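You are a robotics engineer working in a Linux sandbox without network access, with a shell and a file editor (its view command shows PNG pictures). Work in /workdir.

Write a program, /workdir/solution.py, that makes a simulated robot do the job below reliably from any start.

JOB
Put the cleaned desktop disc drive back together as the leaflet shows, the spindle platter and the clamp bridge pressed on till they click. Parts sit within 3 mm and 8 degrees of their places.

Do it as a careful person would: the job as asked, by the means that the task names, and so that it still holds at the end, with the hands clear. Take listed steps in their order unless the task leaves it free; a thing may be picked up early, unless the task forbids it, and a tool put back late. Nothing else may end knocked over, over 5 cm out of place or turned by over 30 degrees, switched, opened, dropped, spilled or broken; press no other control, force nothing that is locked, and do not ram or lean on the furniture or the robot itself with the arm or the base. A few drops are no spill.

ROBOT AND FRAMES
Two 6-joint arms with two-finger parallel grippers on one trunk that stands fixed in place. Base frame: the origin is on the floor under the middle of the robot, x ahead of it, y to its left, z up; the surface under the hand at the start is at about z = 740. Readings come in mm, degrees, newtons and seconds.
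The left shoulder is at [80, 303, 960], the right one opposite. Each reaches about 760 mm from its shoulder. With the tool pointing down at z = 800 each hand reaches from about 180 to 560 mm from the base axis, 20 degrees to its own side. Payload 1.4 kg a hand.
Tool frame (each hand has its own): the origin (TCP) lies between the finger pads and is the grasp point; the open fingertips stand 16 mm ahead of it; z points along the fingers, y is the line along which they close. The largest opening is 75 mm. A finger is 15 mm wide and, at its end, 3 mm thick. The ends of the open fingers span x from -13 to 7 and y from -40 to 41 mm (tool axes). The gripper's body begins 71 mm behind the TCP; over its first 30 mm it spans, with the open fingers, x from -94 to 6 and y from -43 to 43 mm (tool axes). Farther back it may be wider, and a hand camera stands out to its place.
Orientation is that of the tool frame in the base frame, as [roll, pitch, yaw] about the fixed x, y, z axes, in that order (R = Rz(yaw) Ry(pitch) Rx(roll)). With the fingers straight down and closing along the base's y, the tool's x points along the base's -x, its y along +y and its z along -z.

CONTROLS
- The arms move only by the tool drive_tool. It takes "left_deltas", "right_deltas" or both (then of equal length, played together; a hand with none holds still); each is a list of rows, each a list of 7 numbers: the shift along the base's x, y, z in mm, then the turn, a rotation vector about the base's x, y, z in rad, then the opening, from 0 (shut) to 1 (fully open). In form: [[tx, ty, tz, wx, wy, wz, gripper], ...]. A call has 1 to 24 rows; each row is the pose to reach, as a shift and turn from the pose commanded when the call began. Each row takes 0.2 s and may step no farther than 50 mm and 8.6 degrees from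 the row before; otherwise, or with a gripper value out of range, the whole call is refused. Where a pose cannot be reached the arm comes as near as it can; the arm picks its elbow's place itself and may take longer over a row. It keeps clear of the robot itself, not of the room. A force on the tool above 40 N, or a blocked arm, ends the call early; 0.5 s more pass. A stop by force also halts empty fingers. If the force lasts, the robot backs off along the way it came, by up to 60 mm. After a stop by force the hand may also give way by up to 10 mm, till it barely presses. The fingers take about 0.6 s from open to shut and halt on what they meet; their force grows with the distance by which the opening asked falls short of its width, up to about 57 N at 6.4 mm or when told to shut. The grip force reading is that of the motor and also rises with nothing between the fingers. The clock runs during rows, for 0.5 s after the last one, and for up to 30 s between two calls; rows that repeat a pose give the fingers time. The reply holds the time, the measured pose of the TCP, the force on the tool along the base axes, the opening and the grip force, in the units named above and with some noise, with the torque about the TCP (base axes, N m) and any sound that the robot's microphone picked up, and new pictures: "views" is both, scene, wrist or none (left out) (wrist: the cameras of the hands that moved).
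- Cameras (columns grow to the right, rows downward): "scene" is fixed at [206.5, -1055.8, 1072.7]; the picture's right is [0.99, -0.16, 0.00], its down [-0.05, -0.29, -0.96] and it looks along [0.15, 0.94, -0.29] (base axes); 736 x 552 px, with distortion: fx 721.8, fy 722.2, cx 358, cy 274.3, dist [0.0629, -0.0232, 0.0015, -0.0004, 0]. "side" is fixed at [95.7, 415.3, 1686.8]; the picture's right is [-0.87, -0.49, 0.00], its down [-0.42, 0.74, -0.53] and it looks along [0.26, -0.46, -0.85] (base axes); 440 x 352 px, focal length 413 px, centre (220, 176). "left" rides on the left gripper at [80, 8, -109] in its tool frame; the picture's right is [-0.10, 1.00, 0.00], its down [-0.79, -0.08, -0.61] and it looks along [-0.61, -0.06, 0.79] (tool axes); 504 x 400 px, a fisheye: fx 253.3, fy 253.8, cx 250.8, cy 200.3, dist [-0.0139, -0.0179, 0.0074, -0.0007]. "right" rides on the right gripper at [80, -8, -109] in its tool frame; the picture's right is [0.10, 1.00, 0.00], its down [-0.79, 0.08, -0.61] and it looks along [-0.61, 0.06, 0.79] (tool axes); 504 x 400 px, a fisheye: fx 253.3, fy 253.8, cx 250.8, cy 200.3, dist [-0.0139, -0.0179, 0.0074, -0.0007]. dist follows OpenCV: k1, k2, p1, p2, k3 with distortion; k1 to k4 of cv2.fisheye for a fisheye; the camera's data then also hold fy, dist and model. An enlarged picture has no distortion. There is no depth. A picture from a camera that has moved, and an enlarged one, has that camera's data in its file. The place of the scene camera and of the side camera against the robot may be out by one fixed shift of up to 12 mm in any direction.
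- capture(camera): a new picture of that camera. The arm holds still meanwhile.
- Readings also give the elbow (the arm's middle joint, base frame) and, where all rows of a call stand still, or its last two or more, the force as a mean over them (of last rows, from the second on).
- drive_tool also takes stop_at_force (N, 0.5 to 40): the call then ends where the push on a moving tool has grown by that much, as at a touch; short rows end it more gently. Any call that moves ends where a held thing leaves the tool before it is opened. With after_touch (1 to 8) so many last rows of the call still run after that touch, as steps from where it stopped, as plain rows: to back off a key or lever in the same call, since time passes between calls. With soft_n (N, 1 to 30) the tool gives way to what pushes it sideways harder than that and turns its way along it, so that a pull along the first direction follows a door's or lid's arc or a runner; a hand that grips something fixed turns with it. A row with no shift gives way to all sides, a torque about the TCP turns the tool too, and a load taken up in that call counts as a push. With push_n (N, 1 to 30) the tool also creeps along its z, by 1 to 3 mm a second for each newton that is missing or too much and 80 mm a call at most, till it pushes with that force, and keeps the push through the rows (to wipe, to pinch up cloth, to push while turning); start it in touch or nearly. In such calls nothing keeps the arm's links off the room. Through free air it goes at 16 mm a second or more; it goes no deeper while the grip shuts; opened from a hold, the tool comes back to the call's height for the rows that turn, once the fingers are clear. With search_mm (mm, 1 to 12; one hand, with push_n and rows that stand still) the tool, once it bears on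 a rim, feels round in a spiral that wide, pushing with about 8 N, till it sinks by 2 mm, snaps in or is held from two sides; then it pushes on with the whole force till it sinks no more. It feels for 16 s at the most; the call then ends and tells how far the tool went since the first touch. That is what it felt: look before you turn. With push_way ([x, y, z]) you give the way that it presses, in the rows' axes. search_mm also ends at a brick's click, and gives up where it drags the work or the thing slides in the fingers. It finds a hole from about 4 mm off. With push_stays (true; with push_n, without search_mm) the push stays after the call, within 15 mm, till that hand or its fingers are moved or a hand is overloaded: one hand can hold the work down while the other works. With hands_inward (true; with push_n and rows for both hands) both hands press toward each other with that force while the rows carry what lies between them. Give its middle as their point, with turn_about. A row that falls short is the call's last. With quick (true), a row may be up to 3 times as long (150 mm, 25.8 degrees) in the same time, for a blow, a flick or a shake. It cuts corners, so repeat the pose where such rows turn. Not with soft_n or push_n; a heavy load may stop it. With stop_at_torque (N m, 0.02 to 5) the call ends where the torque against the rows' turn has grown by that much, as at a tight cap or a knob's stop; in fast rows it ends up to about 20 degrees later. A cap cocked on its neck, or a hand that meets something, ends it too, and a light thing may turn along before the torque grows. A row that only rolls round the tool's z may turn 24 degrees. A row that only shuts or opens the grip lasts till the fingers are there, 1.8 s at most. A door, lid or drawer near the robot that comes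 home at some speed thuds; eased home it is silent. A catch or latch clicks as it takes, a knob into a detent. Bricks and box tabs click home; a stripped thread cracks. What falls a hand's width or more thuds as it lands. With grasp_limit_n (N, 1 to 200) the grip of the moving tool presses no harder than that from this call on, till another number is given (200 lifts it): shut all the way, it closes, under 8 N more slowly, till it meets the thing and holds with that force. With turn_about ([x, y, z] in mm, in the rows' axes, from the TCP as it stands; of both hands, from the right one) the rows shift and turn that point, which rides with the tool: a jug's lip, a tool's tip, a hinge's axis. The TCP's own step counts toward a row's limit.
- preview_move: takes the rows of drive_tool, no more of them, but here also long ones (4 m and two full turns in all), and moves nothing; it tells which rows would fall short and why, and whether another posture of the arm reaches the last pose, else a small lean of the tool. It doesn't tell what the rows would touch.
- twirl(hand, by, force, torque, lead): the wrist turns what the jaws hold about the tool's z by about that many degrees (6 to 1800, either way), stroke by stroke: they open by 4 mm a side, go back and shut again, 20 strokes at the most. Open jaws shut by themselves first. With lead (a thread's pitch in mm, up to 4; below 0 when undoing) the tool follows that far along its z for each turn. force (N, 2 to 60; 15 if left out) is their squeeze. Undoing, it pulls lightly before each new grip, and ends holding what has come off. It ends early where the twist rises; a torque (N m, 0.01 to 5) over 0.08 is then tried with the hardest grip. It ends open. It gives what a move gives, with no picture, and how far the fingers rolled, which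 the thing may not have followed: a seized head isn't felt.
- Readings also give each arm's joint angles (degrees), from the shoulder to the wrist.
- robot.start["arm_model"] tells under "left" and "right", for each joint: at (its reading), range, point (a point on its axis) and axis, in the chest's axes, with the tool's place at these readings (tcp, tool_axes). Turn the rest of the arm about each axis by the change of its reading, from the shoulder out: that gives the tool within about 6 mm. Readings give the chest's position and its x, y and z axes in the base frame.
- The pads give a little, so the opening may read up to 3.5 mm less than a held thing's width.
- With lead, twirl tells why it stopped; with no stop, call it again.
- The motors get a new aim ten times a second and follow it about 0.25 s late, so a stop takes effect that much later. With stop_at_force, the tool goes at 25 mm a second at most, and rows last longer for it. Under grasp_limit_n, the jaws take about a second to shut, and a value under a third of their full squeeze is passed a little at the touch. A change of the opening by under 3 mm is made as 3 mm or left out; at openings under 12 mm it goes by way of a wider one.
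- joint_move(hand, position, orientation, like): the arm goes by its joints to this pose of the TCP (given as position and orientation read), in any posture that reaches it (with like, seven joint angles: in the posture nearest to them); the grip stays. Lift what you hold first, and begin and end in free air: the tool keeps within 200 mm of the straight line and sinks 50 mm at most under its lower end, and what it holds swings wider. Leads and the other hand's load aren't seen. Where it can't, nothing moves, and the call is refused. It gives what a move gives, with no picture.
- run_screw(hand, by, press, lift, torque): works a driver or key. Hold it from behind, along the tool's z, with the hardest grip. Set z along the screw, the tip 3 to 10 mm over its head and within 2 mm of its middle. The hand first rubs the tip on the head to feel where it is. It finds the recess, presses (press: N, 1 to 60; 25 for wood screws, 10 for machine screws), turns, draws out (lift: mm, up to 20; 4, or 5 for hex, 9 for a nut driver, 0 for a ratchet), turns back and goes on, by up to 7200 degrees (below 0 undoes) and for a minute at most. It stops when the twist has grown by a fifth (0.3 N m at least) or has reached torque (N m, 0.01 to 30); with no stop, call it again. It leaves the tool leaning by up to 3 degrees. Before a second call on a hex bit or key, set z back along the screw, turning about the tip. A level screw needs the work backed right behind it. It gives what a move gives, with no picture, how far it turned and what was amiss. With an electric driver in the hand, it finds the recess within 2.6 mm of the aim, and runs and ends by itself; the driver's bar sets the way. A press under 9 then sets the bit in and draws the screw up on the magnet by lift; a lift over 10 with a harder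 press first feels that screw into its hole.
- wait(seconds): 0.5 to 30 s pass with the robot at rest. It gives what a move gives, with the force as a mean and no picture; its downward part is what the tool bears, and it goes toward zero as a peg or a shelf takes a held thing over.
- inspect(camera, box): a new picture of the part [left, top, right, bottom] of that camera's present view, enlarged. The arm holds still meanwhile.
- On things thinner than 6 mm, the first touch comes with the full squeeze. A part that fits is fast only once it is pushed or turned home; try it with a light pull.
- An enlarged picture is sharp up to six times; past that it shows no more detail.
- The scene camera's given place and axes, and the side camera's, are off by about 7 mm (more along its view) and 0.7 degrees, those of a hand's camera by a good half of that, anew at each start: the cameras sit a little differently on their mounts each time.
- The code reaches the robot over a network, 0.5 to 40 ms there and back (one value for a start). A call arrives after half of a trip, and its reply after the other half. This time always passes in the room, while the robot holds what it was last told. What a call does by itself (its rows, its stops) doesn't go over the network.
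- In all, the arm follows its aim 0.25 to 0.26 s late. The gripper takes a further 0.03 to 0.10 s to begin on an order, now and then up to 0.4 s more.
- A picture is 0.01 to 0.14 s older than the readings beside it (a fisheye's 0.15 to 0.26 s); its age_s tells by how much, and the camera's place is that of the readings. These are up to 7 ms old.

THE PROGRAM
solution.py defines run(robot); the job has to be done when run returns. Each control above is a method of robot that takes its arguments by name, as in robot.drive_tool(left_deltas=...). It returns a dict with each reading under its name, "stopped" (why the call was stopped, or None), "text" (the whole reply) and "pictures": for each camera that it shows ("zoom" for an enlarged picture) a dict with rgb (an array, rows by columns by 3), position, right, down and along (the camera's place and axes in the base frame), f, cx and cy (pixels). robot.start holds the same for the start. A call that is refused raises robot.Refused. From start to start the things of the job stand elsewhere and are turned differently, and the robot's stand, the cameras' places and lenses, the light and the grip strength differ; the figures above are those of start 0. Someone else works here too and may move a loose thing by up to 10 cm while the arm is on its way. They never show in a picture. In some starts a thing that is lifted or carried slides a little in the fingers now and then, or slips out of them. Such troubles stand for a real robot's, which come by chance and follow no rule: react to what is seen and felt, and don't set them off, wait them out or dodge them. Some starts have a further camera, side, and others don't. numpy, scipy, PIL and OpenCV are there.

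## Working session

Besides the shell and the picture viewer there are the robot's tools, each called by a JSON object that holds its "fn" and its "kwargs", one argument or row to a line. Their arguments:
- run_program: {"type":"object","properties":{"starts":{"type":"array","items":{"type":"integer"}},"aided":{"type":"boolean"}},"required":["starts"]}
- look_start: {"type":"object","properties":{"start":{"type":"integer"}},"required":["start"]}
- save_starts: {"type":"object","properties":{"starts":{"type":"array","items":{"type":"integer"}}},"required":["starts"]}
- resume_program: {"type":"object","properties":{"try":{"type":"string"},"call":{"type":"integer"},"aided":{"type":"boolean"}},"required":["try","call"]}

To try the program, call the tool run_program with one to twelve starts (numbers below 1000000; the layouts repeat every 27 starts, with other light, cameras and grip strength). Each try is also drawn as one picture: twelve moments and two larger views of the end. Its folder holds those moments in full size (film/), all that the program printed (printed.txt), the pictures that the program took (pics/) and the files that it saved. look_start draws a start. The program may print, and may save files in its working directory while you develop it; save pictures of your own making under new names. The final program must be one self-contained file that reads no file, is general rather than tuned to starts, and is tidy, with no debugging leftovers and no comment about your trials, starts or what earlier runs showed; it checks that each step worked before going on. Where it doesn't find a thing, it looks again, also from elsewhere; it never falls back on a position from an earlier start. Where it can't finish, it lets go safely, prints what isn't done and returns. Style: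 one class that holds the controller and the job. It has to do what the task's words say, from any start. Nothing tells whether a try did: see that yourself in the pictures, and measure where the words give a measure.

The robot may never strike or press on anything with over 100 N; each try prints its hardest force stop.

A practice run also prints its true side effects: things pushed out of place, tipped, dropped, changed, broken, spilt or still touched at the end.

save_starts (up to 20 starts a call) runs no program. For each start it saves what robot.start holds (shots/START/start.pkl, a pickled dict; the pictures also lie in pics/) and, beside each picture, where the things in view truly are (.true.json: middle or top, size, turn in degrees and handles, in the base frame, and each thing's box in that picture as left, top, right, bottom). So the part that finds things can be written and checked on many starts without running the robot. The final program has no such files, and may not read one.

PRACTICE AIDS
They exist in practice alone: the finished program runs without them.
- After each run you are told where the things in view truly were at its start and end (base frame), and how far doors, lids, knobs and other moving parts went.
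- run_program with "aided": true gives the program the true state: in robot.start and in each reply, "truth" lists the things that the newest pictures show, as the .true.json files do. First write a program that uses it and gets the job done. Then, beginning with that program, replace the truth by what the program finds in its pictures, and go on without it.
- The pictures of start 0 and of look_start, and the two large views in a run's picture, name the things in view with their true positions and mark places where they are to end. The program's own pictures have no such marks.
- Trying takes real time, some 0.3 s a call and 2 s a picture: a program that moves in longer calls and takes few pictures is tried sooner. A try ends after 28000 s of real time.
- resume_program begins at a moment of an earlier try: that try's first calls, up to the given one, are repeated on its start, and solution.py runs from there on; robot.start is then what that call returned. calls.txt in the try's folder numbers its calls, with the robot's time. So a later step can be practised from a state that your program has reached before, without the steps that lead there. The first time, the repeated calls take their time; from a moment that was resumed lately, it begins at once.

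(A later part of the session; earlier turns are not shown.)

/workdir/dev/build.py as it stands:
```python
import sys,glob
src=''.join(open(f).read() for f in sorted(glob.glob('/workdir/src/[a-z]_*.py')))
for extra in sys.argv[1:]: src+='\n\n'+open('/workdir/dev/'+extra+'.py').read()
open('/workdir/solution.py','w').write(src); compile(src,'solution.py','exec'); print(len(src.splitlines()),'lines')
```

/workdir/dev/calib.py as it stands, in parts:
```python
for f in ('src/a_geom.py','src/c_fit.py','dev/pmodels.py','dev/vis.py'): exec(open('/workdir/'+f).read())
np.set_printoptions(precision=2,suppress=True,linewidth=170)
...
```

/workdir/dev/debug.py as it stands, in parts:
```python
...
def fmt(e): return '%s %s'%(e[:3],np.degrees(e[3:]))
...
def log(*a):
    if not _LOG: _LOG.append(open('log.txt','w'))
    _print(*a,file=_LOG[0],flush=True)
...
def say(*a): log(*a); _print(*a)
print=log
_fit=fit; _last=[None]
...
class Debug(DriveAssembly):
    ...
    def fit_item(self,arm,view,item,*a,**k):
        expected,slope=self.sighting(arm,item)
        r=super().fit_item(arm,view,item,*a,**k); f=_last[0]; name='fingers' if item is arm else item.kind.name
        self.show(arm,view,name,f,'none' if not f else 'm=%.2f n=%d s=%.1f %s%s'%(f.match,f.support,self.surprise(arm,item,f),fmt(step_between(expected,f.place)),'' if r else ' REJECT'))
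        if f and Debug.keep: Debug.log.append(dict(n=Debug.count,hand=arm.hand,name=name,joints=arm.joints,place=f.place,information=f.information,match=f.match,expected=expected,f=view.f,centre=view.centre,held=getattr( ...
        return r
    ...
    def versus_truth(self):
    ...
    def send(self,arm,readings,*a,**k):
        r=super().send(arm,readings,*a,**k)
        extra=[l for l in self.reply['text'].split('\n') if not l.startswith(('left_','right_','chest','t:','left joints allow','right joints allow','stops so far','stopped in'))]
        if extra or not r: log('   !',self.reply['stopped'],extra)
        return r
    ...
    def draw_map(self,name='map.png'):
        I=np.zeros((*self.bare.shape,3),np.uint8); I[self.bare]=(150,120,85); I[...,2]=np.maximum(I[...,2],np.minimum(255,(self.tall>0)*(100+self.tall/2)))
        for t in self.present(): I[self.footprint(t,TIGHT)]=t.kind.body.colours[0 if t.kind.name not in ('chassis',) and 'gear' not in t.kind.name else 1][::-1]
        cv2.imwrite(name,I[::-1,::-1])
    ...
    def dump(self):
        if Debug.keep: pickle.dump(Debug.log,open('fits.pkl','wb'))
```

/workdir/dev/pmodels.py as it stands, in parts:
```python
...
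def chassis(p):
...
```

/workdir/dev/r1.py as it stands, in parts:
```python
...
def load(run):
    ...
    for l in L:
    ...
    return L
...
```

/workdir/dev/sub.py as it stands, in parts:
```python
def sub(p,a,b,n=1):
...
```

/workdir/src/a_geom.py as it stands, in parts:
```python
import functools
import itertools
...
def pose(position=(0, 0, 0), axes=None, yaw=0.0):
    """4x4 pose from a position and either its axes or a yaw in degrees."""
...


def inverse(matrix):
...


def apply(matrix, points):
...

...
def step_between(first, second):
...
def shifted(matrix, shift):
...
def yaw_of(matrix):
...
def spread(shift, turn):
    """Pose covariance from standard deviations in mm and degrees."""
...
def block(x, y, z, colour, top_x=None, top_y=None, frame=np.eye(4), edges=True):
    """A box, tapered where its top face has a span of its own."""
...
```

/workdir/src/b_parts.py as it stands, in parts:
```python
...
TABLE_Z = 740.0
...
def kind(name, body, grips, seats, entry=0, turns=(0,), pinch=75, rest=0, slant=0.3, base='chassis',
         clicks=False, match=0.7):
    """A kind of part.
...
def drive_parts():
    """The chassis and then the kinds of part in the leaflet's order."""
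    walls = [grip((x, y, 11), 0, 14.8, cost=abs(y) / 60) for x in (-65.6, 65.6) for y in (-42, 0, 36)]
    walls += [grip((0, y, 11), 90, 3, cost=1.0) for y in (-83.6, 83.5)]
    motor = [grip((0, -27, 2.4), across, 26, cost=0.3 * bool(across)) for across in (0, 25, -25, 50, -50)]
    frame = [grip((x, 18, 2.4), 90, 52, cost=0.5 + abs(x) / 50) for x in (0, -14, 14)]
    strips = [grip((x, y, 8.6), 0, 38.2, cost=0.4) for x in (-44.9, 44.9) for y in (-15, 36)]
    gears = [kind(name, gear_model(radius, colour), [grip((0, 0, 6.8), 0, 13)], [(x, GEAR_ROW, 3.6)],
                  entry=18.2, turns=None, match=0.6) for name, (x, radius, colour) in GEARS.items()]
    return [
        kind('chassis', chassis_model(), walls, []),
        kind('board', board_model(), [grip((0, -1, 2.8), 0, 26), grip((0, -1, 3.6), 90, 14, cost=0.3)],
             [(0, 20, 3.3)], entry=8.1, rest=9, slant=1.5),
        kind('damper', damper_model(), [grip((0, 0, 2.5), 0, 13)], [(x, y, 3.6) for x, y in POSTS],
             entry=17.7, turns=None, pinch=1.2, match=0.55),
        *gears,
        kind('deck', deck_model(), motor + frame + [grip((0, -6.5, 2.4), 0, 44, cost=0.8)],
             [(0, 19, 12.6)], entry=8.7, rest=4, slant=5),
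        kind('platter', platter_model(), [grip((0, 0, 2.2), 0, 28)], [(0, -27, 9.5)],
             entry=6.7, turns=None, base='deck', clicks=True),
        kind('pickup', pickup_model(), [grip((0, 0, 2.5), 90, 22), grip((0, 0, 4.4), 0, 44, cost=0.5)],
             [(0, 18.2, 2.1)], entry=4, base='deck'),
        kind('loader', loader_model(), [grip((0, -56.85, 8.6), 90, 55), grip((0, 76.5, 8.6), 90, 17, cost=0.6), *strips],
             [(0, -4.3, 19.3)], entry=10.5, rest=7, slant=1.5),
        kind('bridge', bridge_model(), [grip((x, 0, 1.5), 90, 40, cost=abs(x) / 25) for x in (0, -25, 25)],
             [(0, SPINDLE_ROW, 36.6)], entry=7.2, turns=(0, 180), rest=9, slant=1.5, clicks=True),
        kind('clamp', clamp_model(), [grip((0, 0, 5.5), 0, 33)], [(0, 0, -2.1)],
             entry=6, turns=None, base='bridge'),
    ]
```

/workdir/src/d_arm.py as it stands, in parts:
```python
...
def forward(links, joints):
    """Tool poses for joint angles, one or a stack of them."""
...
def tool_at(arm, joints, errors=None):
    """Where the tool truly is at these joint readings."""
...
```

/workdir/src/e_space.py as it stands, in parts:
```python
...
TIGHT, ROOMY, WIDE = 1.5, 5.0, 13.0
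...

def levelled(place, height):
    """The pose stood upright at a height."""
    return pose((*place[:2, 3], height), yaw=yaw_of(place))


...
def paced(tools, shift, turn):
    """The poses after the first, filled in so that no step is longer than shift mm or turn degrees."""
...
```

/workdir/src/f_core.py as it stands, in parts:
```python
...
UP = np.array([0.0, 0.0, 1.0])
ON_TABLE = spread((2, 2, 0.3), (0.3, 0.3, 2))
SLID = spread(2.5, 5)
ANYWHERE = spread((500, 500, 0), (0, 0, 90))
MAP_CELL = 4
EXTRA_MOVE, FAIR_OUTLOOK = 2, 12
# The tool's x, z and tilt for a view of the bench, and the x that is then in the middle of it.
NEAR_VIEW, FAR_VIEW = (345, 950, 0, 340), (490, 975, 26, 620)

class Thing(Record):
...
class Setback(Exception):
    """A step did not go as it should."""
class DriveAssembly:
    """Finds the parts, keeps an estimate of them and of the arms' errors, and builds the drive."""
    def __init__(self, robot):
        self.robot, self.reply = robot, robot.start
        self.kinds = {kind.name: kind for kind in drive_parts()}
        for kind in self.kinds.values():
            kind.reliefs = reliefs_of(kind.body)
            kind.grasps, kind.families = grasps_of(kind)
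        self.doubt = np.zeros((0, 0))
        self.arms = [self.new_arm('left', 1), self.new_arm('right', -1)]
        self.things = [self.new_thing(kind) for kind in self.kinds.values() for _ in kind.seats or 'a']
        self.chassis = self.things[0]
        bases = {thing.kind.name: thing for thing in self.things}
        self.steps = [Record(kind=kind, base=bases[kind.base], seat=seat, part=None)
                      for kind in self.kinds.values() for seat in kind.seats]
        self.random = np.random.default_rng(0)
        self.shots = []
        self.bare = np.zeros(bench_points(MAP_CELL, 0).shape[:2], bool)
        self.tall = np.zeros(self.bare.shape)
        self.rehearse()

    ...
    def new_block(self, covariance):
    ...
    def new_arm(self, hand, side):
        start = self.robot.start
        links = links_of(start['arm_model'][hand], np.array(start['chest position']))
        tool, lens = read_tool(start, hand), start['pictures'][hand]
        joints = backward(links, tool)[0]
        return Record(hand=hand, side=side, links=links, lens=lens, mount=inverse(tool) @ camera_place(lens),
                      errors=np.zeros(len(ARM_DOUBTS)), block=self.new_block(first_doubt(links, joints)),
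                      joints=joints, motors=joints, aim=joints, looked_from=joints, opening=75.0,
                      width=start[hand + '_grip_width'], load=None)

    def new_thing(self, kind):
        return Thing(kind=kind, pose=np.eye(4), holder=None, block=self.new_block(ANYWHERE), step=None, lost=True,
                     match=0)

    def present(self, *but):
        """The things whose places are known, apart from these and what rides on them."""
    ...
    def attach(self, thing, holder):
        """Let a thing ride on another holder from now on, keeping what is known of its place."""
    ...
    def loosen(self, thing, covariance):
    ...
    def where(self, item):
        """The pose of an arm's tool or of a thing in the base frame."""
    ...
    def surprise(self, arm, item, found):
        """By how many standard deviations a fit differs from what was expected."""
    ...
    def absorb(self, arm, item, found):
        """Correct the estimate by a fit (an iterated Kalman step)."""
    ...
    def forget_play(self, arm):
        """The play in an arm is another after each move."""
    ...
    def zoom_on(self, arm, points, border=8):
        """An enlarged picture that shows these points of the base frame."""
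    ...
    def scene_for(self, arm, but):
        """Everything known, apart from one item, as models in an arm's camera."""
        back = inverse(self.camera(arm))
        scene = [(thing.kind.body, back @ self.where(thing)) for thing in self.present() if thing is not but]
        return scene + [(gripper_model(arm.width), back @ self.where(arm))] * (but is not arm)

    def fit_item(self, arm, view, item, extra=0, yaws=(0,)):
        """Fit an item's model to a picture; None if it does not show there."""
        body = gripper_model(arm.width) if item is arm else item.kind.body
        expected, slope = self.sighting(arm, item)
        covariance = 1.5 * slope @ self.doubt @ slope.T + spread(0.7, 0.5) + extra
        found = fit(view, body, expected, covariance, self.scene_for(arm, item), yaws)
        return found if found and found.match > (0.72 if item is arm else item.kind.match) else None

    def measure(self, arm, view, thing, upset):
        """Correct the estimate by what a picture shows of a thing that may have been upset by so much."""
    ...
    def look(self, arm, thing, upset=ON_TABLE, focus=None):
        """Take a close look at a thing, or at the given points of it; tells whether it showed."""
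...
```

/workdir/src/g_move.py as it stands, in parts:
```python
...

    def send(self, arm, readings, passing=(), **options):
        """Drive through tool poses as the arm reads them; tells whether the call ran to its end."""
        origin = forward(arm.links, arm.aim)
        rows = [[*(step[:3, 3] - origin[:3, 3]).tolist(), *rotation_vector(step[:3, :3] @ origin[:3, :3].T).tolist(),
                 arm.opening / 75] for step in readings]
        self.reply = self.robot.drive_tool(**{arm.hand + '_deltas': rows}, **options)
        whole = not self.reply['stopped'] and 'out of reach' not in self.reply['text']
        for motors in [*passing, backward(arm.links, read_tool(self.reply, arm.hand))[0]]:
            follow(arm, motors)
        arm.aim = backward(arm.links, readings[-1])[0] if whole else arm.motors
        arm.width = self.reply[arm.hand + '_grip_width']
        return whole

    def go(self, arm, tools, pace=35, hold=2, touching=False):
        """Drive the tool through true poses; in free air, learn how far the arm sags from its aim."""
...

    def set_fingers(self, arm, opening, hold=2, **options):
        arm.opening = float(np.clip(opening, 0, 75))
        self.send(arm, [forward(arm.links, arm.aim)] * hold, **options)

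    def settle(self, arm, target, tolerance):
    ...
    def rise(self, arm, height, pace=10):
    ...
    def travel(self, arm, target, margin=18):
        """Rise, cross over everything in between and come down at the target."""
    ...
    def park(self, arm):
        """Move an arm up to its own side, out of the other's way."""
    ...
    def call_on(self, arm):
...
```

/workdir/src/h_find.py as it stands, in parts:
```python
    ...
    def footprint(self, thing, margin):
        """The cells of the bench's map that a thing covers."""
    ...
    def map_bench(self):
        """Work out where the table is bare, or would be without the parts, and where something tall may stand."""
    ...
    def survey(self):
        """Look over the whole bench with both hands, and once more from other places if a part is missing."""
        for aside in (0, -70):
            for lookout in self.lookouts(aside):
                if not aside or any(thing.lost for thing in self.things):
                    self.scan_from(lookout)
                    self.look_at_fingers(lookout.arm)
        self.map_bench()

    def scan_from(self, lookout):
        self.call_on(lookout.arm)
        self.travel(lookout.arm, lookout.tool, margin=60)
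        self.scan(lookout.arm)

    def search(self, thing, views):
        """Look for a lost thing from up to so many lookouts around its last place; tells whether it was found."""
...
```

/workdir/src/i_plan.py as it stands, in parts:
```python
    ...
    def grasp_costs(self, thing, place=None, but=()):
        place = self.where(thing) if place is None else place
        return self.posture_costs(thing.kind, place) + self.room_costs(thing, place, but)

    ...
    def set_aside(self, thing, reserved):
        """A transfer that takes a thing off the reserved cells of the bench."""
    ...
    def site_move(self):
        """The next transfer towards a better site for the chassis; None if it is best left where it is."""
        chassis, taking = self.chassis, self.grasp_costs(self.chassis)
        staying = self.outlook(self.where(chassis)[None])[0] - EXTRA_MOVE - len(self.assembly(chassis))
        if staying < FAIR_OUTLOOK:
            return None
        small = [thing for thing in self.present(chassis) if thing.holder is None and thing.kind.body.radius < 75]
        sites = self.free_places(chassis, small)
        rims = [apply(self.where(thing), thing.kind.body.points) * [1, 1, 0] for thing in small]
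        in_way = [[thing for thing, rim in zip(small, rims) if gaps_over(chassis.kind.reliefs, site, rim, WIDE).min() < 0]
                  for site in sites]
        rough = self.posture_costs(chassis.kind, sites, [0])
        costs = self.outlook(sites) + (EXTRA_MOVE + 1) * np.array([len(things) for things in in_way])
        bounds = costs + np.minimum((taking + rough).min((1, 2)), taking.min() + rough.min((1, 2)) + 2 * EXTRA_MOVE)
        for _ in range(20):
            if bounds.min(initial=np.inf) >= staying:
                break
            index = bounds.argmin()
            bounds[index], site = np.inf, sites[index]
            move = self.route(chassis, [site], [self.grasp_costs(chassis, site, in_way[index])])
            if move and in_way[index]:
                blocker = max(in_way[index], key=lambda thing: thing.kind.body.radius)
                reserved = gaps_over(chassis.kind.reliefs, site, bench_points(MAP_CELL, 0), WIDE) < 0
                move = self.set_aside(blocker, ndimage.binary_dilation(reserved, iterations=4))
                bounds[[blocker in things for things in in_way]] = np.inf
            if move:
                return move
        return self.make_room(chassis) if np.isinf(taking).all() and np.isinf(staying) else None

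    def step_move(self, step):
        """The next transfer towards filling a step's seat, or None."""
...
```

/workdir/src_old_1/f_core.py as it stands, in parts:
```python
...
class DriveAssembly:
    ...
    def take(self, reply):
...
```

```bash
cd /workdir && export OMP_NUM_THREADS=1 OPENBLAS_NUM_THREADS=1 && cat > src/j_handle.py <<'E'

    # ------------------------------------------------------------ taking and putting down

    def lose(self, thing, why):
        thing.lost = True
        raise Setback(f'the {thing.kind.name} {why}')

    def sight(self, arm, thing, upset=ON_TABLE):
        """Look at a thing under the hand, from higher up if need be."""
        if not self.look(arm, thing, upset):
            self.rise(arm, 45)
            if not self.look(arm, thing, upset):
                self.lose(thing, 'is not where it should be')

    def pick(self, arm, thing, grasp):
        """Take a thing up."""
        def target(height):
            return shifted(self.where(thing) @ grasp.tool, UP * height)

        clear, arm.opening = thing.kind.body.high[2] - grasp.level + 4, grasp.opening
        self.travel(arm, target(clear + 20))
        self.sight(arm, thing)
        self.go(arm, [target(clear + 1)], pace=10)
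        if not self.look(arm, thing):
            self.rise(arm, 20)
            self.sight(arm, thing)
        self.settle(arm, target(clear), 1.5)
        self.go(arm, [target(0.5)], pace=5, hold=1)
        self.settle(arm, target(0), 2)
        self.forget_play(arm)
        holder, taken_at = thing.holder, self.where(arm)
        self.attach(thing, arm)
        self.loosen(thing, grasp.upset)
        self.set_fingers(arm, max(0, grasp.width - thing.kind.pinch), hold=4)
        arm.load, thing.body = thing, squashed(thing, arm.width)
        if abs(arm.width - grasp.width) < 4.5:
            self.rise(arm, 20, pace=6)
            if self.look(arm, thing, SLID):
                return
            self.go(arm, [taken_at], pace=5, touching=True)
        self.let_go(arm, holder, SLID)
        self.rise(arm, clear + 20)
        self.sight(arm, thing, SLID)
        raise Setback(f'the {thing.kind.name} was not gripped well')

    def check_grip(self, arm):
        """Take note if the held thing has slid in the fingers; tells whether it showed."""
        thing = arm.load
        found = self.fit_item(arm, self.zoom_on(arm, apply(self.where(thing), thing.body.points), 12), thing, SLID)
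        if found and self.surprise(arm, thing, found) > 3.5:
            self.loosen(thing, SLID)
            self.absorb(arm, thing, found)
        return bool(found)

    def tool_for(self, thing, goal, grasp, height):
        """Where the tool must be for the thing that it holds to be at a height over its goal."""
        if thing.kind.turns is None:
            twist = grasp.tool[:3, :3] @ thing.pose[:3, :3]
            goal = goal @ pose(yaw=np.degrees(np.arctan2(twist[1, 0] - twist[0, 1], twist[0, 0] + twist[1, 1])))
        return shifted(goal @ inverse(thing.pose), UP * height)

    def let_go(self, arm, holder, upset):
        """Open the fingers a little and leave the held thing to a new holder."""
        thing, arm.load = arm.load, None
        self.attach(thing, holder)
        self.loosen(thing, upset)
        thing.body = thing.kind.body
        self.set_fingers(arm, arm.width + 9, hold=3)

    def set_down(self, arm, thing, goal, grasp):
        """Stand the held thing on the table."""
        self.travel(arm, self.tool_for(thing, goal, grasp, 18))
        self.check_grip(arm)
        self.go(arm, [self.tool_for(thing, goal, grasp, 5)], pace=5, hold=1)
        self.go(arm, [self.tool_for(thing, goal, grasp, -2)], pace=2.5, hold=1, touching=True)
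        self.bear(arm, arm.motors, 1 + 3 * (thing is self.chassis))
        self.let_go(arm, None, 0 * ON_TABLE)
        thing.pose = levelled(thing.pose, TABLE_Z)
        self.doubt[thing.block[2:5], :] = self.doubt[:, thing.block[2:5]] = 0
        self.loosen(thing, ON_TABLE)
        self.rise(arm, thing.body.high[2] - grasp.level + 24)
        self.sight(arm, thing)

    # ------------------------------------------------------------ fitting a part

    def look_at_seat(self, arm, step):
        """Measure the drive around a step's seat; tells whether any of it showed."""
        around = apply(self.where(step.base) @ step.seat, [(x, y, 5) for x in (-50, 50) for y in (-50, 50)])
        view = self.zoom_on(arm, around)
        marks = [done.part for done in self.steps if done.part and done.kind.turns]
        return any([self.measure(arm, view, self.chassis, ON_TABLE)]
                   + [self.measure(arm, view, mark, spread(0.5, 0.5)) for mark in marks[-2:]])

    def click_home(self, arm):
        """Press the held thing down harder and harder until it clicks."""
        rest = arm.motors
        for force in range(8, 36, 3):
            if self.clicked or not self.bear(arm, rest, force):
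                break
        return self.clicked

    def insert(self, arm, thing, step, turn, grasp):
        """Bring the held thing over its seat and let it down, feeling around if it does not go in."""
        def goal():
            return self.where(step.base) @ step.seat @ turn

        def target(height, aside=np.zeros(3)):
            return shifted(self.tool_for(thing, goal(), grasp, height), aside)

        def height():
            self.check_grip(arm)
            self.look_at_seat(arm, step)
            print('  offset', step_between(goal(), self.where(thing)) * [1, 1, 1, 57, 57, 57], self.reply[arm.hand + '_wrist_force'])
            return self.where(thing)[2, 3] - goal()[2, 3]

        entry, self.clicked = step.kind.entry, False
        self.travel(arm, target(entry + 16))
        self.check_grip(arm)
        if not self.look_at_seat(arm, step) and thing.body.radius < 100:
            self.lose(self.chassis, 'is not where it should be')
        for aside in FEELERS @ pose(yaw=-np.degrees(arm.joints[0]))[:3, :3].T:
            self.go(arm, [target(entry + 4, aside)], pace=6)
            height()
            self.settle(arm, target(entry + 2.5, aside), 0.7)
            self.go(arm, [target(max(entry - 6.5, -2), aside)], pace=2, touching=True)
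            if height() < entry - 2.5:
                self.go(arm, [target(-2, aside / 2)], pace=3, touching=True)
                self.bear(arm, arm.motors, 3.5)
                home = self.click_home(arm) if step.kind.clicks else True
                self.bear(arm, arm.motors, 1)
                if home and (step.kind.clicks or height() < 2.5):
                    return
            self.go(arm, [shifted(self.where(arm), UP * (target(entry + 4)[2, 3] - self.where(arm)[2, 3]))], pace=4)
        raise Setback(f'the {thing.kind.name} does not go in')

    def fit_part(self, arm, thing, step, goal, grasp):
        """Fit the held thing, let go of it and check that it sits in its place."""
        turn = pose(yaw=yaw_of(inverse(self.where(step.base) @ step.seat) @ goal))
        self.insert(arm, thing, step, turn, grasp)
        self.let_go(arm, step.base, spread((1, 1, 2), 2))
        self.rise(arm, thing.body.high[2] - grasp.level + 22)
        self.look_at_seat(arm, step)
        self.sight(arm, thing, spread((2, 2, 4), 4))
        miss = step_between(step.seat @ turn, thing.pose)
        print('  seated', thing.kind.name, miss * [1, 1, 1, 57, 57, 57])
        if np.linalg.norm(miss[:3]) > 2.8 or np.degrees(np.linalg.norm(miss[3:6 if thing.kind.turns else 5])) > 6:
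            raise Setback(f'the {thing.kind.name} does not sit in its place')
        step.part, thing.step = thing, step
E
cat > src/k_job.py <<'E'

    # ------------------------------------------------------------ the job

    def carry_out(self, move):
        arm, thing = move.arm, move.thing
        self.call_on(arm)
        if arm.load is not thing:
            if move.step and thing.body.radius > 100:
                self.travel(arm, shifted(move.goal @ move.give.tool, UP * 45))
                self.look_at_seat(arm, move.step)
            self.pick(arm, thing, move.take)
            arm.hold = move.take
        if move.step:
            self.fit_part(arm, thing, move.step, move.goal, move.give)
        else:
            self.set_down(arm, thing, move.goal, move.give)

    def uncover(self, thing):
        """A transfer of a wide part that may be lying on a thing which is nowhere to be seen."""
        covers = [other for other in self.present() if other.holder is None and other.kind.rest
                  and np.linalg.norm((other.pose - self.where(thing))[:2, 3]) < other.body.radius + 20]
        return self.set_aside(covers[0], self.footprint(covers[0], WIDE)) if covers else None

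    def next_move(self, step):
        """The next transfer towards a step, after finding what it needs."""
        spares = [thing for thing in self.things if thing.kind is step.kind and not thing.step]
        if self.chassis.lost and not self.search(self.chassis, 12):
            return None
        for arm in self.arms:
            if arm.load:
                return self.set_aside(arm.load, False)
        if all(thing.lost for thing in spares) and not self.search(spares[0], 3):
            move = self.uncover(spares[0])
            if move or not self.search(spares[0], 12):
                return move
        move = None if self.sited else self.site_move()
        self.sited = move is None
        return move or self.step_move(step)

    def recover(self, lost_before):
        """After a setback, lift the hands clear and look for whatever has just gone missing."""
        for arm in self.arms:
            if self.where(arm)[2, 3] < TABLE_Z + 70:
                self.go(arm, [shifted(self.where(arm), UP * 35)], pace=8, touching=True)
        for thing in self.things:
            if thing.lost and thing not in lost_before:
                self.sited &= thing is not self.chassis
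                self.attach(thing, None)
                self.search(thing, 5)

    def complete(self, step):
        """Work at a step until it is done or nothing more can be tried; tells whether it is done."""
        setbacks, lost_before = 0, None
        for _ in range(30):
            try:
                if lost_before is not None:
                    self.recover(lost_before)
                lost_before = [thing for thing in self.things if thing.lost]
                move = self.next_move(step)
                if move is None:
                    self.sited = False
                    raise Setback(f'there is no way to go on with the {step.kind.name}')
                self.carry_out(move)
                lost_before = None
            except (Setback, self.robot.Refused) as setback:
                print(f'Setback: {setback}.')
                setbacks += 1 if move else 3
            if step.part or setbacks > 7:
                break
        return bool(step.part)

    def withdraw(self):
        """Put down whatever is still held, and take the hands away."""
        for arm in self.arms:
            with contextlib.suppress(Setback, self.robot.Refused):
                move = arm.load and self.set_aside(arm.load, False)
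                if move:
                    self.carry_out(move)
            with contextlib.suppress(Setback, self.robot.Refused):
                self.park(arm)

    def build(self):
        self.survey()
        for step in self.steps:
            if not self.complete(step):
                break
        self.withdraw()
        left = [step.kind.name for step in self.steps if not step.part]
        print('Not fitted: ' + ', '.join(left) + '.' if left else 'The drive is assembled.')


def run(robot):
    DriveAssembly(robot).build()
E
python3 - <<'E'
exec(open('/workdir/dev/sub.py').read())
sub('src/a_geom.py','import functools','import contextlib\nimport functools')
sub('src/e_space.py','def levelled(','''def squashed(thing, width):
    """The model of a held thing, flattened between the fingers if it is soft."""
    body, across = thing.kind.body, thing.pose[1, :3]
    if thing.kind.pinch > 5:
        return body
    stretch = np.eye(3) - np.clip(1.03 - 1.07 * width / np.ptp(body.points[:, 0]), 0, 0.3) * np.outer(across, across)
    return Record(**{**vars(body), 'stretch': stretch, 'shrink': np.linalg.inv(stretch)})


def levelled(''')
sub('src/b_parts.py','pinch=1.2, match=0.55','pinch=2, match=0.55')
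sub('src/b_parts.py','entry=18.2, turns=None, match=0.6','entry=18.2, turns=None, match=0.5')
sub('src/f_core.py',"Thing(kind=kind, pose=np.eye(4), holder=None, block=self.new_block(ANYWHERE), step=None, lost=True,\n                     match=0)","Thing(kind=kind, body=kind.body, pose=np.eye(4), holder=None, block=self.new_block(ANYWHERE), step=None,\n                     lost=True, match=0)")
sub('src/f_core.py','load=None)','load=None, hold=None)')
sub('src/f_core.py','scene = [(thing.kind.body, back','scene = [(thing.body, back')
sub('src/f_core.py','item is arm else item.kind.body','item is arm else item.body')
sub('src/f_core.py','        self.shots = []\n','        self.shots, self.sited, self.clicked = [], False, False\n')
sub('src/f_core.py','MAP_CELL = 4\n','''MAP_CELL = 4
# Where a part is aimed, try by try, in mm outwards from the arm and across.
FEELERS = np.array([(0, 0, 0), (0, 0, 0), (-1.4, 0, 0), (0, 1.4, 0), (0, -1.4, 0), (1.4, 0, 0), (-2.2, 1.4, 0), (-2.2, -1.4, 0)])
''')
sub('src/d_arm.py','SLACK = ','STIFFNESS = np.array([75e3, 75e3, 68e3, 10e3, 10e3, 10e3])\nSLACK = ')
sub('src/g_move.py','''        return whole
''','''        self.clicked |= 'snap' in self.reply['text']
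        if arm.load and 'left the tool' in self.reply['text']:
            thing = arm.load
            self.let_go(arm, None, SLID)
            self.lose(thing, 'has slipped out of the fingers')
        return whole
''')
sub('src/g_move.py','''    def set_fingers(self, arm, opening, hold=2, **options):
        arm.opening = float(np.clip(opening, 0, 75))
        self.send(arm, [forward(arm.links, arm.aim)] * hold, **options)
''','''    def bear(self, arm, rest, force):
        """Press the held thing straight down with a force, by aiming the soft joints past their angles at rest."""
        heights = (forward(arm.links, rest + 1e-4 * np.eye(7, 6)) @ arm.load.pose)[:, 2, 3]
        aim = rest - force * (heights[:6] - heights[6]) / 1e-4 / STIFFNESS
        readings = paced(forward(arm.links, np.array([arm.aim, aim])), 30, 5)
        return self.send(arm, readings + readings[-1:] * 2)

    def set_fingers(self, arm, opening, hold):
        arm.opening = float(np.clip(opening, 0, 75))
        self.send(arm, [forward(arm.links, arm.aim)] * hold)
''')
sub('src/g_move.py','passing=(), **options):','passing=()):')
sub('src/g_move.py',"rows}, **options)","rows})")
sub('src/i_plan.py','''        place = self.where(thing) if place is None else place
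''','''        """The cost of each arm's grasps of a thing at a place, or of going on with the grasp that holds it now."""
        if place is None and hasattr(thing.holder, 'hand'):
            return np.array([[0 if arm.load is thing and arm.hold is grasp else np.inf for grasp in thing.kind.grasps]
                             for arm in self.arms])
        place = self.where(thing) if place is None else place
''')
sub('src/i_plan.py',"        bounds = costs + np.minimum(","        costs += np.linalg.norm((sites - chassis.pose)[:, :2, 3], axis=1) / 120\n        bounds = costs + np.minimum(")
sub('src/i_plan.py',"[:700]","[:500]")
sub('src/h_find.py','''        self.map_bench()

    def scan_from''','''        self.map_bench()
        cover = max(self.present(), key=lambda thing: thing.kind.slant, default=self.chassis)
        for thing in self.things:
            if thing.lost:
                thing.pose = cover.pose

    def scan_from''')
E
cat > dev/x9.py <<'E'
def show(m): return '%s %s%d w%d'%(m.thing.kind.name,m.arm.hand[0].upper(),m.take.tilt,m.take.width)+(' SEAT' if m.step else ' >(%d,%d,%d)'%(*m.goal[:2,3],yaw_of(m.goal)))+' [%.1f]'%m.cost
def print(*a):
    if str(a[0]).startswith(('Setback','Not fit','The drive')): say('f%03d'%Debug.count,*a)
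    else: log(*a)
class Job(Debug):
    moves=0; feels=0
    def carry_out(self,m):
        Job.moves+=1; log('==',show(m),'t=%.0f real %.0f call %d'%(self.reply['t'],time.time()-Debug.t0,Job.calls)); super().carry_out(m)
    def survey(self):
        super().survey(); self.draw_map(); log('lost',[t.kind.name for t in self.things if t.lost],'off',self.versus_truth())
    def pick(self,arm,th,g):
        super().pick(arm,th,g); log('  picked w %.1f F %.1f'%(arm.width,self.reply[arm.hand+'_grasp_force']),fmt(step_between(inverse(g.tool),th.pose)))
    def bear(self,arm,rest,force):
        r=super().bear(arm,rest,force); log('  bear',force,self.reply[arm.hand+'_wrist_force'],self.where(arm)[:3,3]-tool_at(arm,rest)[:3,3]); return r
    def settle(self,arm,target,tol):
        if tol==0.7: Job.feels+=1
        super().settle(arm,target,tol)
class Counting:
    def __init__(s,r): s.r=r
    def __getattr__(s,n):
        a=getattr(s.r,n)
        if n in('drive_tool','inspect','capture','wait'):
            def f(**k): Job.calls+=1; return a(**k)
            return f
        return a
def run(robot):
    j=Job(Counting(robot))
    try: j.build()
    finally: j.dump(); say('moves',Job.moves,'plunges',Job.feels,'real %.0f'%(time.time()-Debug.t0))
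E
sed -i 's/^print=log$//' dev/debug.py; sed -i 's/if t is not item\],tool/if t is not item and not t.lost],tool/' dev/debug.py
python3 dev/build.py debug x9 && timeout 100 python3 dev/p2.py 26
```

```text
1889 lines
26 6+3s chaL20>(452,-22,-40) |8| boaR10 damL0 damL20 damR0 damR0 yelR20 redR0 whiR0 decR10 plaR10 picR0 loaL0 briL10 claR10
```

```bash
cd /workdir && sed -i 's/setbacks, lost_before = 0, None/setbacks, lost_before, move = 0, None, None/' src/k_job.py && python3 dev/build.py debug x9
```

```text
1889 lines
```

{"fn": "run_program", "kwargs": {
  "starts": [26,21,25,12],
  "aided": true
}}

```text
start 26: the program ran to its end; ended at 818 s after 1012 calls; force stops 0; side effects: none; picture: runs/024_start26/film.png
truly, at the start (base frame, mm): drive chassis middle [461.0, 25.0, 762.0], turned 100.0 degrees; controller board middle [538.0, -316.0, 753.0], turned -99.0 degrees; rubber damper middle [259.0, -220.0, 744.0], turned -137.0 degrees; rubber damper middle [343.0, 24.0, 744.0], turned 94.0 degrees; rubber damper middle [307.0, -63.0, 744.0], turned -99.0 degrees; rubber damper middle [306.0, -488.0, 744.0], turned -45.0 degrees; motor deck middle [461.0, -198.0, 758.0], turned -156.0 degrees; laser pickup middle [422.0, -310.0, 745.0], turned 94.0 degrees; large gear middle [359.0, -201.0, 747.0], turned -87.0 degrees; small gear middle [323.0, -360.0, 747.0], turned 41.0 degrees; medium gear middle [576.0, -162.0, 747.0], turned 106.0 degrees; disc loader middle [456.0, 215.0, 756.0], turned -87.0 degrees; clamp disc middle [251.0, 47.0, 746.0], turned 107.0 degrees; spindle platter middle [524.0, -100.0, 745.0], turned -144.0 degrees; clamp bridge middle [526.0, 359.0, 753.0], turned -18.0 degrees; antistatic pad middle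 [493.0, -185.0, 745.0], turned -90.0 degrees
truly, at the end (base frame, mm): drive chassis middle [412.0, -40.0, 762.0], turned 122.0 degrees; controller board middle [395.0, -50.0, 748.0], turned 122.0 degrees; rubber damper middle [339.0, -41.0, 748.0], turned -160.0 degrees; rubber damper middle [450.0, -61.0, 748.0], turned 92.0 degrees; rubber damper middle [386.0, 95.0, 746.0], turned 73.0 degrees; rubber damper middle [380.0, -105.0, 748.0], turned 78.0 degrees; motor deck middle [461.0, -198.0, 758.0], turned -156.0 degrees; laser pickup middle [422.0, -310.0, 745.0], turned 94.0 degrees; large gear middle [359.0, -201.0, 747.0], turned -87.0 degrees; small gear middle [323.0, -360.0, 747.0], turned 41.0 degrees; medium gear middle [576.0, -162.0, 747.0], turned 106.0 degrees; disc loader middle [456.0, 215.0, 756.0], turned -87.0 degrees; clamp disc middle [251.0, 47.0, 746.0], turned 107.0 degrees; spindle platter middle [524.0, -100.0, 745.0], turned -144.0 degrees; clamp bridge middle [526.0, 359.0, 753.0], turned -18.0 degrees; antistatic pad middle [526.0, 359.0, 744.0], turned -108.0 degrees
truly, parts that move: flat return box lid flap turns from 90 (shut) to 0 (open) degrees: 0 at the start, 0 to 0 on the way, 0 at the end
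f114 Setback: the damper was not gripped well.
f222 Setback: the damper does not go in.
f228 Setback: the damper was not gripped well.
f243 Setback: the left arm was stopped (out of reach).
f317 Setback: the damper does not go in.
f320 Setback: the damper is not where it should be.
f475 Setback: the damper is not where it should be.
f580 Setback: the damper is not where it should be.
f685 Setback: the damper is not where it should be.
f685 Not fitted: damper, yellow gear, red gear, white gear, deck, platter, pickup, loader, bridge, clamp.
moves 16 plunges 23 real 1272

start 21: the program ran to its end; ended at 1264 s after 1326 calls; force stops 3, the hardest at 41 N; side effects: none; picture: runs/024_start21/film.png
truly, at the start (base frame, mm): drive chassis middle [454.0, -10.0, 762.0], turned 94.0 degrees; controller board middle [550.0, -380.0, 753.0], turned -126.0 degrees; rubber damper middle [464.0, -364.0, 744.0], turned 13.0 degrees; rubber damper middle [313.0, -369.0, 744.0], turned 78.0 degrees; rubber damper middle [573.0, -79.0, 744.0], turned -46.0 degrees; rubber damper middle [618.0, -262.0, 744.0], turned -11.0 degrees; motor deck middle [416.0, -259.0, 754.0], turned -36.0 degrees; laser pickup middle [467.0, -439.0, 745.0], turned -93.0 degrees; large gear middle [549.0, -157.0, 747.0], turned 77.0 degrees; small gear middle [560.0, -480.0, 747.0], turned 136.0 degrees; medium gear middle [314.0, -46.0, 747.0], turned 176.0 degrees; disc loader middle [546.0, 171.0, 756.0], turned -83.0 degrees; clamp disc middle [619.0, -100.0, 746.0], turned -21.0 degrees; spindle platter middle [409.0, -450.0, 745.0], turned 133.0 degrees; clamp bridge middle [471.0, 293.0, 753.0], turned -7.0 degrees; antistatic pad middle [471.0, 293.0, 744.0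], turned -97.0 degrees
truly, at the end (base frame, mm): drive chassis middle [384.0, 180.0, 762.0], turned -12.0 degrees; controller board middle [388.0, 199.0, 748.0], turned -11.0 degrees; rubber damper middle [359.0, 248.0, 748.0], turned 43.0 degrees; motor deck middle [388.0, 199.0, 761.0], turned -12.0 degrees; laser pickup middle [391.0, 216.0, 760.0], turned -12.0 degrees; large gear middle [341.0, 129.0, 751.0], turned 54.0 degrees; small gear middle [370.0, 123.0, 751.0], turned 147.0 degrees; medium gear middle [396.0, 118.0, 751.0], turned 131.0 degrees; disc loader middle [384.0, 177.0, 769.0], turned -11.0 degrees; clamp disc middle [619.0, -100.0, 746.0], turned -21.0 degrees; spindle platter middle [382.0, 172.0, 768.0], turned -163.0 degrees; clamp bridge middle [383.0, 172.0, 781.0], turned -12.0 degrees; antistatic pad middle [471.0, 293.0, 744.0], turned -97.0 degrees; antistatic pad middle [501.0, -259.0, 745.0], turned -77.0 degrees; antistatic pad middle [550.0, -380.0, 744.0], turned -126.0 degrees; antistatic pad middle [550.0, 172.0, 747.0], turned -83.0 degrees
truly, parts that move: flat return box lid flap turns from 90 (shut) to 0 (open) degrees: 0 at the start, 0 to 0 on the way, 0 at the end
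f170 Setback: the damper does not go in.
f176 Setback: the damper was not gripped well.
f216 Setback: the damper was not gripped well.
f277 Setback: the damper was not gripped well.
f299 Setback: the yellow gear was not gripped well.
f303 Setback: the yellow gear was not gripped well.
f389 Setback: the platter is not where it should be.
f422 Setback: the pickup has slipped out of the fingers.
f544 Setback: the bridge does not go in.
f617 Setback: the bridge does not go in.
f690 Setback: the bridge does not go in.
f691 Setback: the left arm was stopped (stopped in row 8 (left hand): the force on the tool passed its limit at 40 N (the readings are from after the stop); the commanded pose is now the measured one).
f764 Setback: the bridge does not go in.
f765 Setback: the left arm was stopped (stopped in row 6 (left hand): the force on the tool passed its limit at 41 N (the readings are from after the stop); the commanded pose is now the measured one).
f768 Setback: the bridge is not where it should be.
f807 Setback: there is no way to go on with the bridge.
f807 Not fitted: bridge, clamp.
moves 32 plunges 61 real 1830

start 25: the program ran to its end; ended at 838 s after 935 calls; force stops 0; side effects: none; picture: runs/024_start25/film.png
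truly, at the start (base frame, mm): drive chassis middle [515.0, -62.0, 762.0], turned 23.0 degrees; controller board middle [516.0, -409.0, 753.0], turned -91.0 degrees; rubber damper middle [375.0, -143.0, 744.0], turned 121.0 degrees; rubber damper middle [284.0, -30.0, 744.0], turned 19.0 degrees; rubber damper middle [416.0, -380.0, 744.0], turned -159.0 degrees; rubber damper middle [479.0, -355.0, 744.0], turned 35.0 degrees; motor deck middle [492.0, -267.0, 758.0], turned -94.0 degrees; laser pickup middle [509.0, -536.0, 745.0], turned -48.0 degrees; large gear middle [325.0, -345.0, 747.0], turned 115.0 degrees; small gear middle [352.0, -85.0, 747.0], turned 127.0 degrees; medium gear middle [358.0, -33.0, 747.0], turned -119.0 degrees; disc loader middle [473.0, 135.0, 756.0], turned -90.0 degrees; clamp disc middle [331.0, 27.0, 746.0], turned -112.0 degrees; spindle platter middle [318.0, -409.0, 745.0], turned -116.0 degrees; clamp bridge middle [560.0, 284.0, 753.0], turned -34.0 degrees; antistatic pad middle [477.0, 135.0, 747.0], turned -90.0 degrees
truly, at the end (base frame, mm): drive chassis middle [499.0, -108.0, 762.0], turned -78.0 degrees; controller board middle [519.0, -104.0, 748.0], turned -78.0 degrees; rubber damper middle [470.0, -76.0, 748.0], turned 57.0 degrees; rubber damper middle [568.0, -133.0, 748.0], turned -23.0 degrees; rubber damper middle [420.0, -22.0, 744.0], turned -90.0 degrees; rubber damper middle [552.0, -58.0, 748.0], turned 52.0 degrees; motor deck middle [492.0, -267.0, 758.0], turned -94.0 degrees; laser pickup middle [509.0, -536.0, 745.0], turned -48.0 degrees; large gear middle [325.0, -345.0, 747.0], turned 115.0 degrees; small gear middle [352.0, -85.0, 747.0], turned 127.0 degrees; medium gear middle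 [358.0, -33.0, 747.0], turned -119.0 degrees; disc loader middle [473.0, 135.0, 756.0], turned -90.0 degrees; clamp disc middle [331.0, 27.0, 746.0], turned -112.0 degrees; spindle platter middle [318.0, -409.0, 745.0], turned -116.0 degrees; clamp bridge middle [560.0, 284.0, 753.0], turned -34.0 degrees; antistatic pad middle [516.0, -409.0, 744.0], turned -91.0 degrees
f143 Setback: the damper was not gripped well.
f212 Setback: the damper does not go in.
f280 Setback: the damper does not go in.
f291 Setback: the damper has slipped out of the fingers.
f400 Setback: the damper does not go in.
f406 Setback: the damper was not gripped well.
f472 Setback: the damper does not go in.
f543 Setback: the damper does not go in.
f545 Not fitted: damper, damper, yellow gear, red gear, white gear, deck, platter, pickup, loader, bridge, clamp.
moves 17 plunges 44 real 1198

start 12: the program ran to its end; ended at 1818 s after 1906 calls; force stops 3, the hardest at 45 N; side effects: none; picture: runs/024_start12/film.png
truly, at the start (base frame, mm): drive chassis middle [503.0, -100.0, 762.0], turned -92.0 degrees; controller board middle [627.0, -314.0, 753.0], turned -93.0 degrees; rubber damper middle [464.0, -401.0, 744.0], turned 28.0 degrees; rubber damper middle [623.0, -190.0, 744.0], turned 57.0 degrees; rubber damper middle [618.0, -240.0, 744.0], turned -133.0 degrees; rubber damper middle [313.0, -371.0, 744.0], turned 28.0 degrees; motor deck middle [507.0, -274.0, 758.0], turned 106.0 degrees; laser pickup middle [384.0, -538.0, 745.0], turned -40.0 degrees; large gear middle [350.0, -299.0, 747.0], turned -123.0 degrees; small gear middle [567.0, -502.0, 747.0], turned -166.0 degrees; medium gear middle [287.0, -196.0, 747.0], turned 168.0 degrees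; disc loader middle [352.0, 93.0, 746.0], turned 178.0 degrees; clamp disc middle [373.0, -37.0, 746.0], turned 55.0 degrees; spindle platter middle [365.0, -442.0, 745.0], turned -119.0 degrees; clamp bridge middle [438.0, 275.0, 753.0], turned -8.0 degrees; antistatic pad middle [493.0, 100.0, 747.0], turned -90.0 degrees
truly, at the end (base frame, mm): drive chassis middle [458.0, -84.0, 762.0], turned -121.0 degrees; controller board middle [475.0, -95.0, 748.0], turned -121.0 degrees; rubber damper middle [420.0, -105.0, 748.0], turned -54.0 degrees; motor deck middle [475.0, -95.0, 761.0], turned -121.0 degrees; laser pickup middle [490.0, -104.0, 760.0], turned -121.0 degrees; large gear middle [425.0, -27.0, 751.0], turned -63.0 degrees; small gear middle [410.0, -53.0, 751.0], turned -118.0 degrees; medium gear middle [396.0, -75.0, 751.0], turned 178.0 degrees; disc loader middle [456.0, -83.0, 769.0], turned -121.0 degrees; clamp disc middle [370.0, -34.0, 746.0], turned 57.0 degrees; spindle platter middle [452.0, -81.0, 768.0], turned -60.0 degrees; clamp bridge middle [451.0, -80.0, 781.0], turned -121.0 degrees; antistatic pad middle [438.0, 275.0, 744.0], turned -98.0 degrees; antistatic pad middle [498.0, -294.0, 745.0], turned -103.0 degrees; antistatic pad middle [627.0, -314.0, 744.0], turned -93.0 degrees; antistatic pad middle [493.0, 100.0, 747.0], turned -90.0 degrees
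truly, parts that move: flat return box lid flap turns from 90 (shut) to 0 (open) degrees: 0 at the start, 0 to 0 on the way, 0 at the end
f105 Setback: the right arm was stopped (out of reach).
f111 Setback: the damper was not gripped well.
f113 Setback: the damper has slipped out of the fingers.
f138 Setback: the damper was not gripped well.
f210 Setback: the damper does not go in.
f216 Setback: the damper was not gripped well.
f291 Setback: the right arm was stopped (stopped in row 2 (right hand): the force on the tool passed its limit at 45 N (the readings are from after the stop); the commanded pose is now the measured one).
f292 Setback: the right arm was stopped (out of reach).
f296 Setback: the damper was not gripped well.
f300 Setback: the damper was not gripped well.
f321 Setback: the damper was not gripped well.
f325 Setback: the damper was not gripped well.
f385 Setback: the damper does not go in.
f389 Setback: the right arm was stopped (stopped in row 3 (right hand): the force on the tool passed its limit at 40 N (the readings are from after the stop); the commanded pose is now the measured one).
f411 Setback: the damper is not where it should be.
f423 Setback: the damper has slipped out of the fingers.
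f692 Setback: the bridge does not go in.
f765 Setback: the bridge does not go in.
f838 Setback: the bridge does not go in.
f911 Setback: the bridge does not go in.
f984 Setback: the bridge does not go in.
f1057 Setback: the bridge does not go in.
f1130 Setback: the bridge does not go in.
f1167 Setback: the bridge does not sit in its place.
f1167 Not fitted: bridge, clamp.
moves 50 plunges 99 real 2604
```

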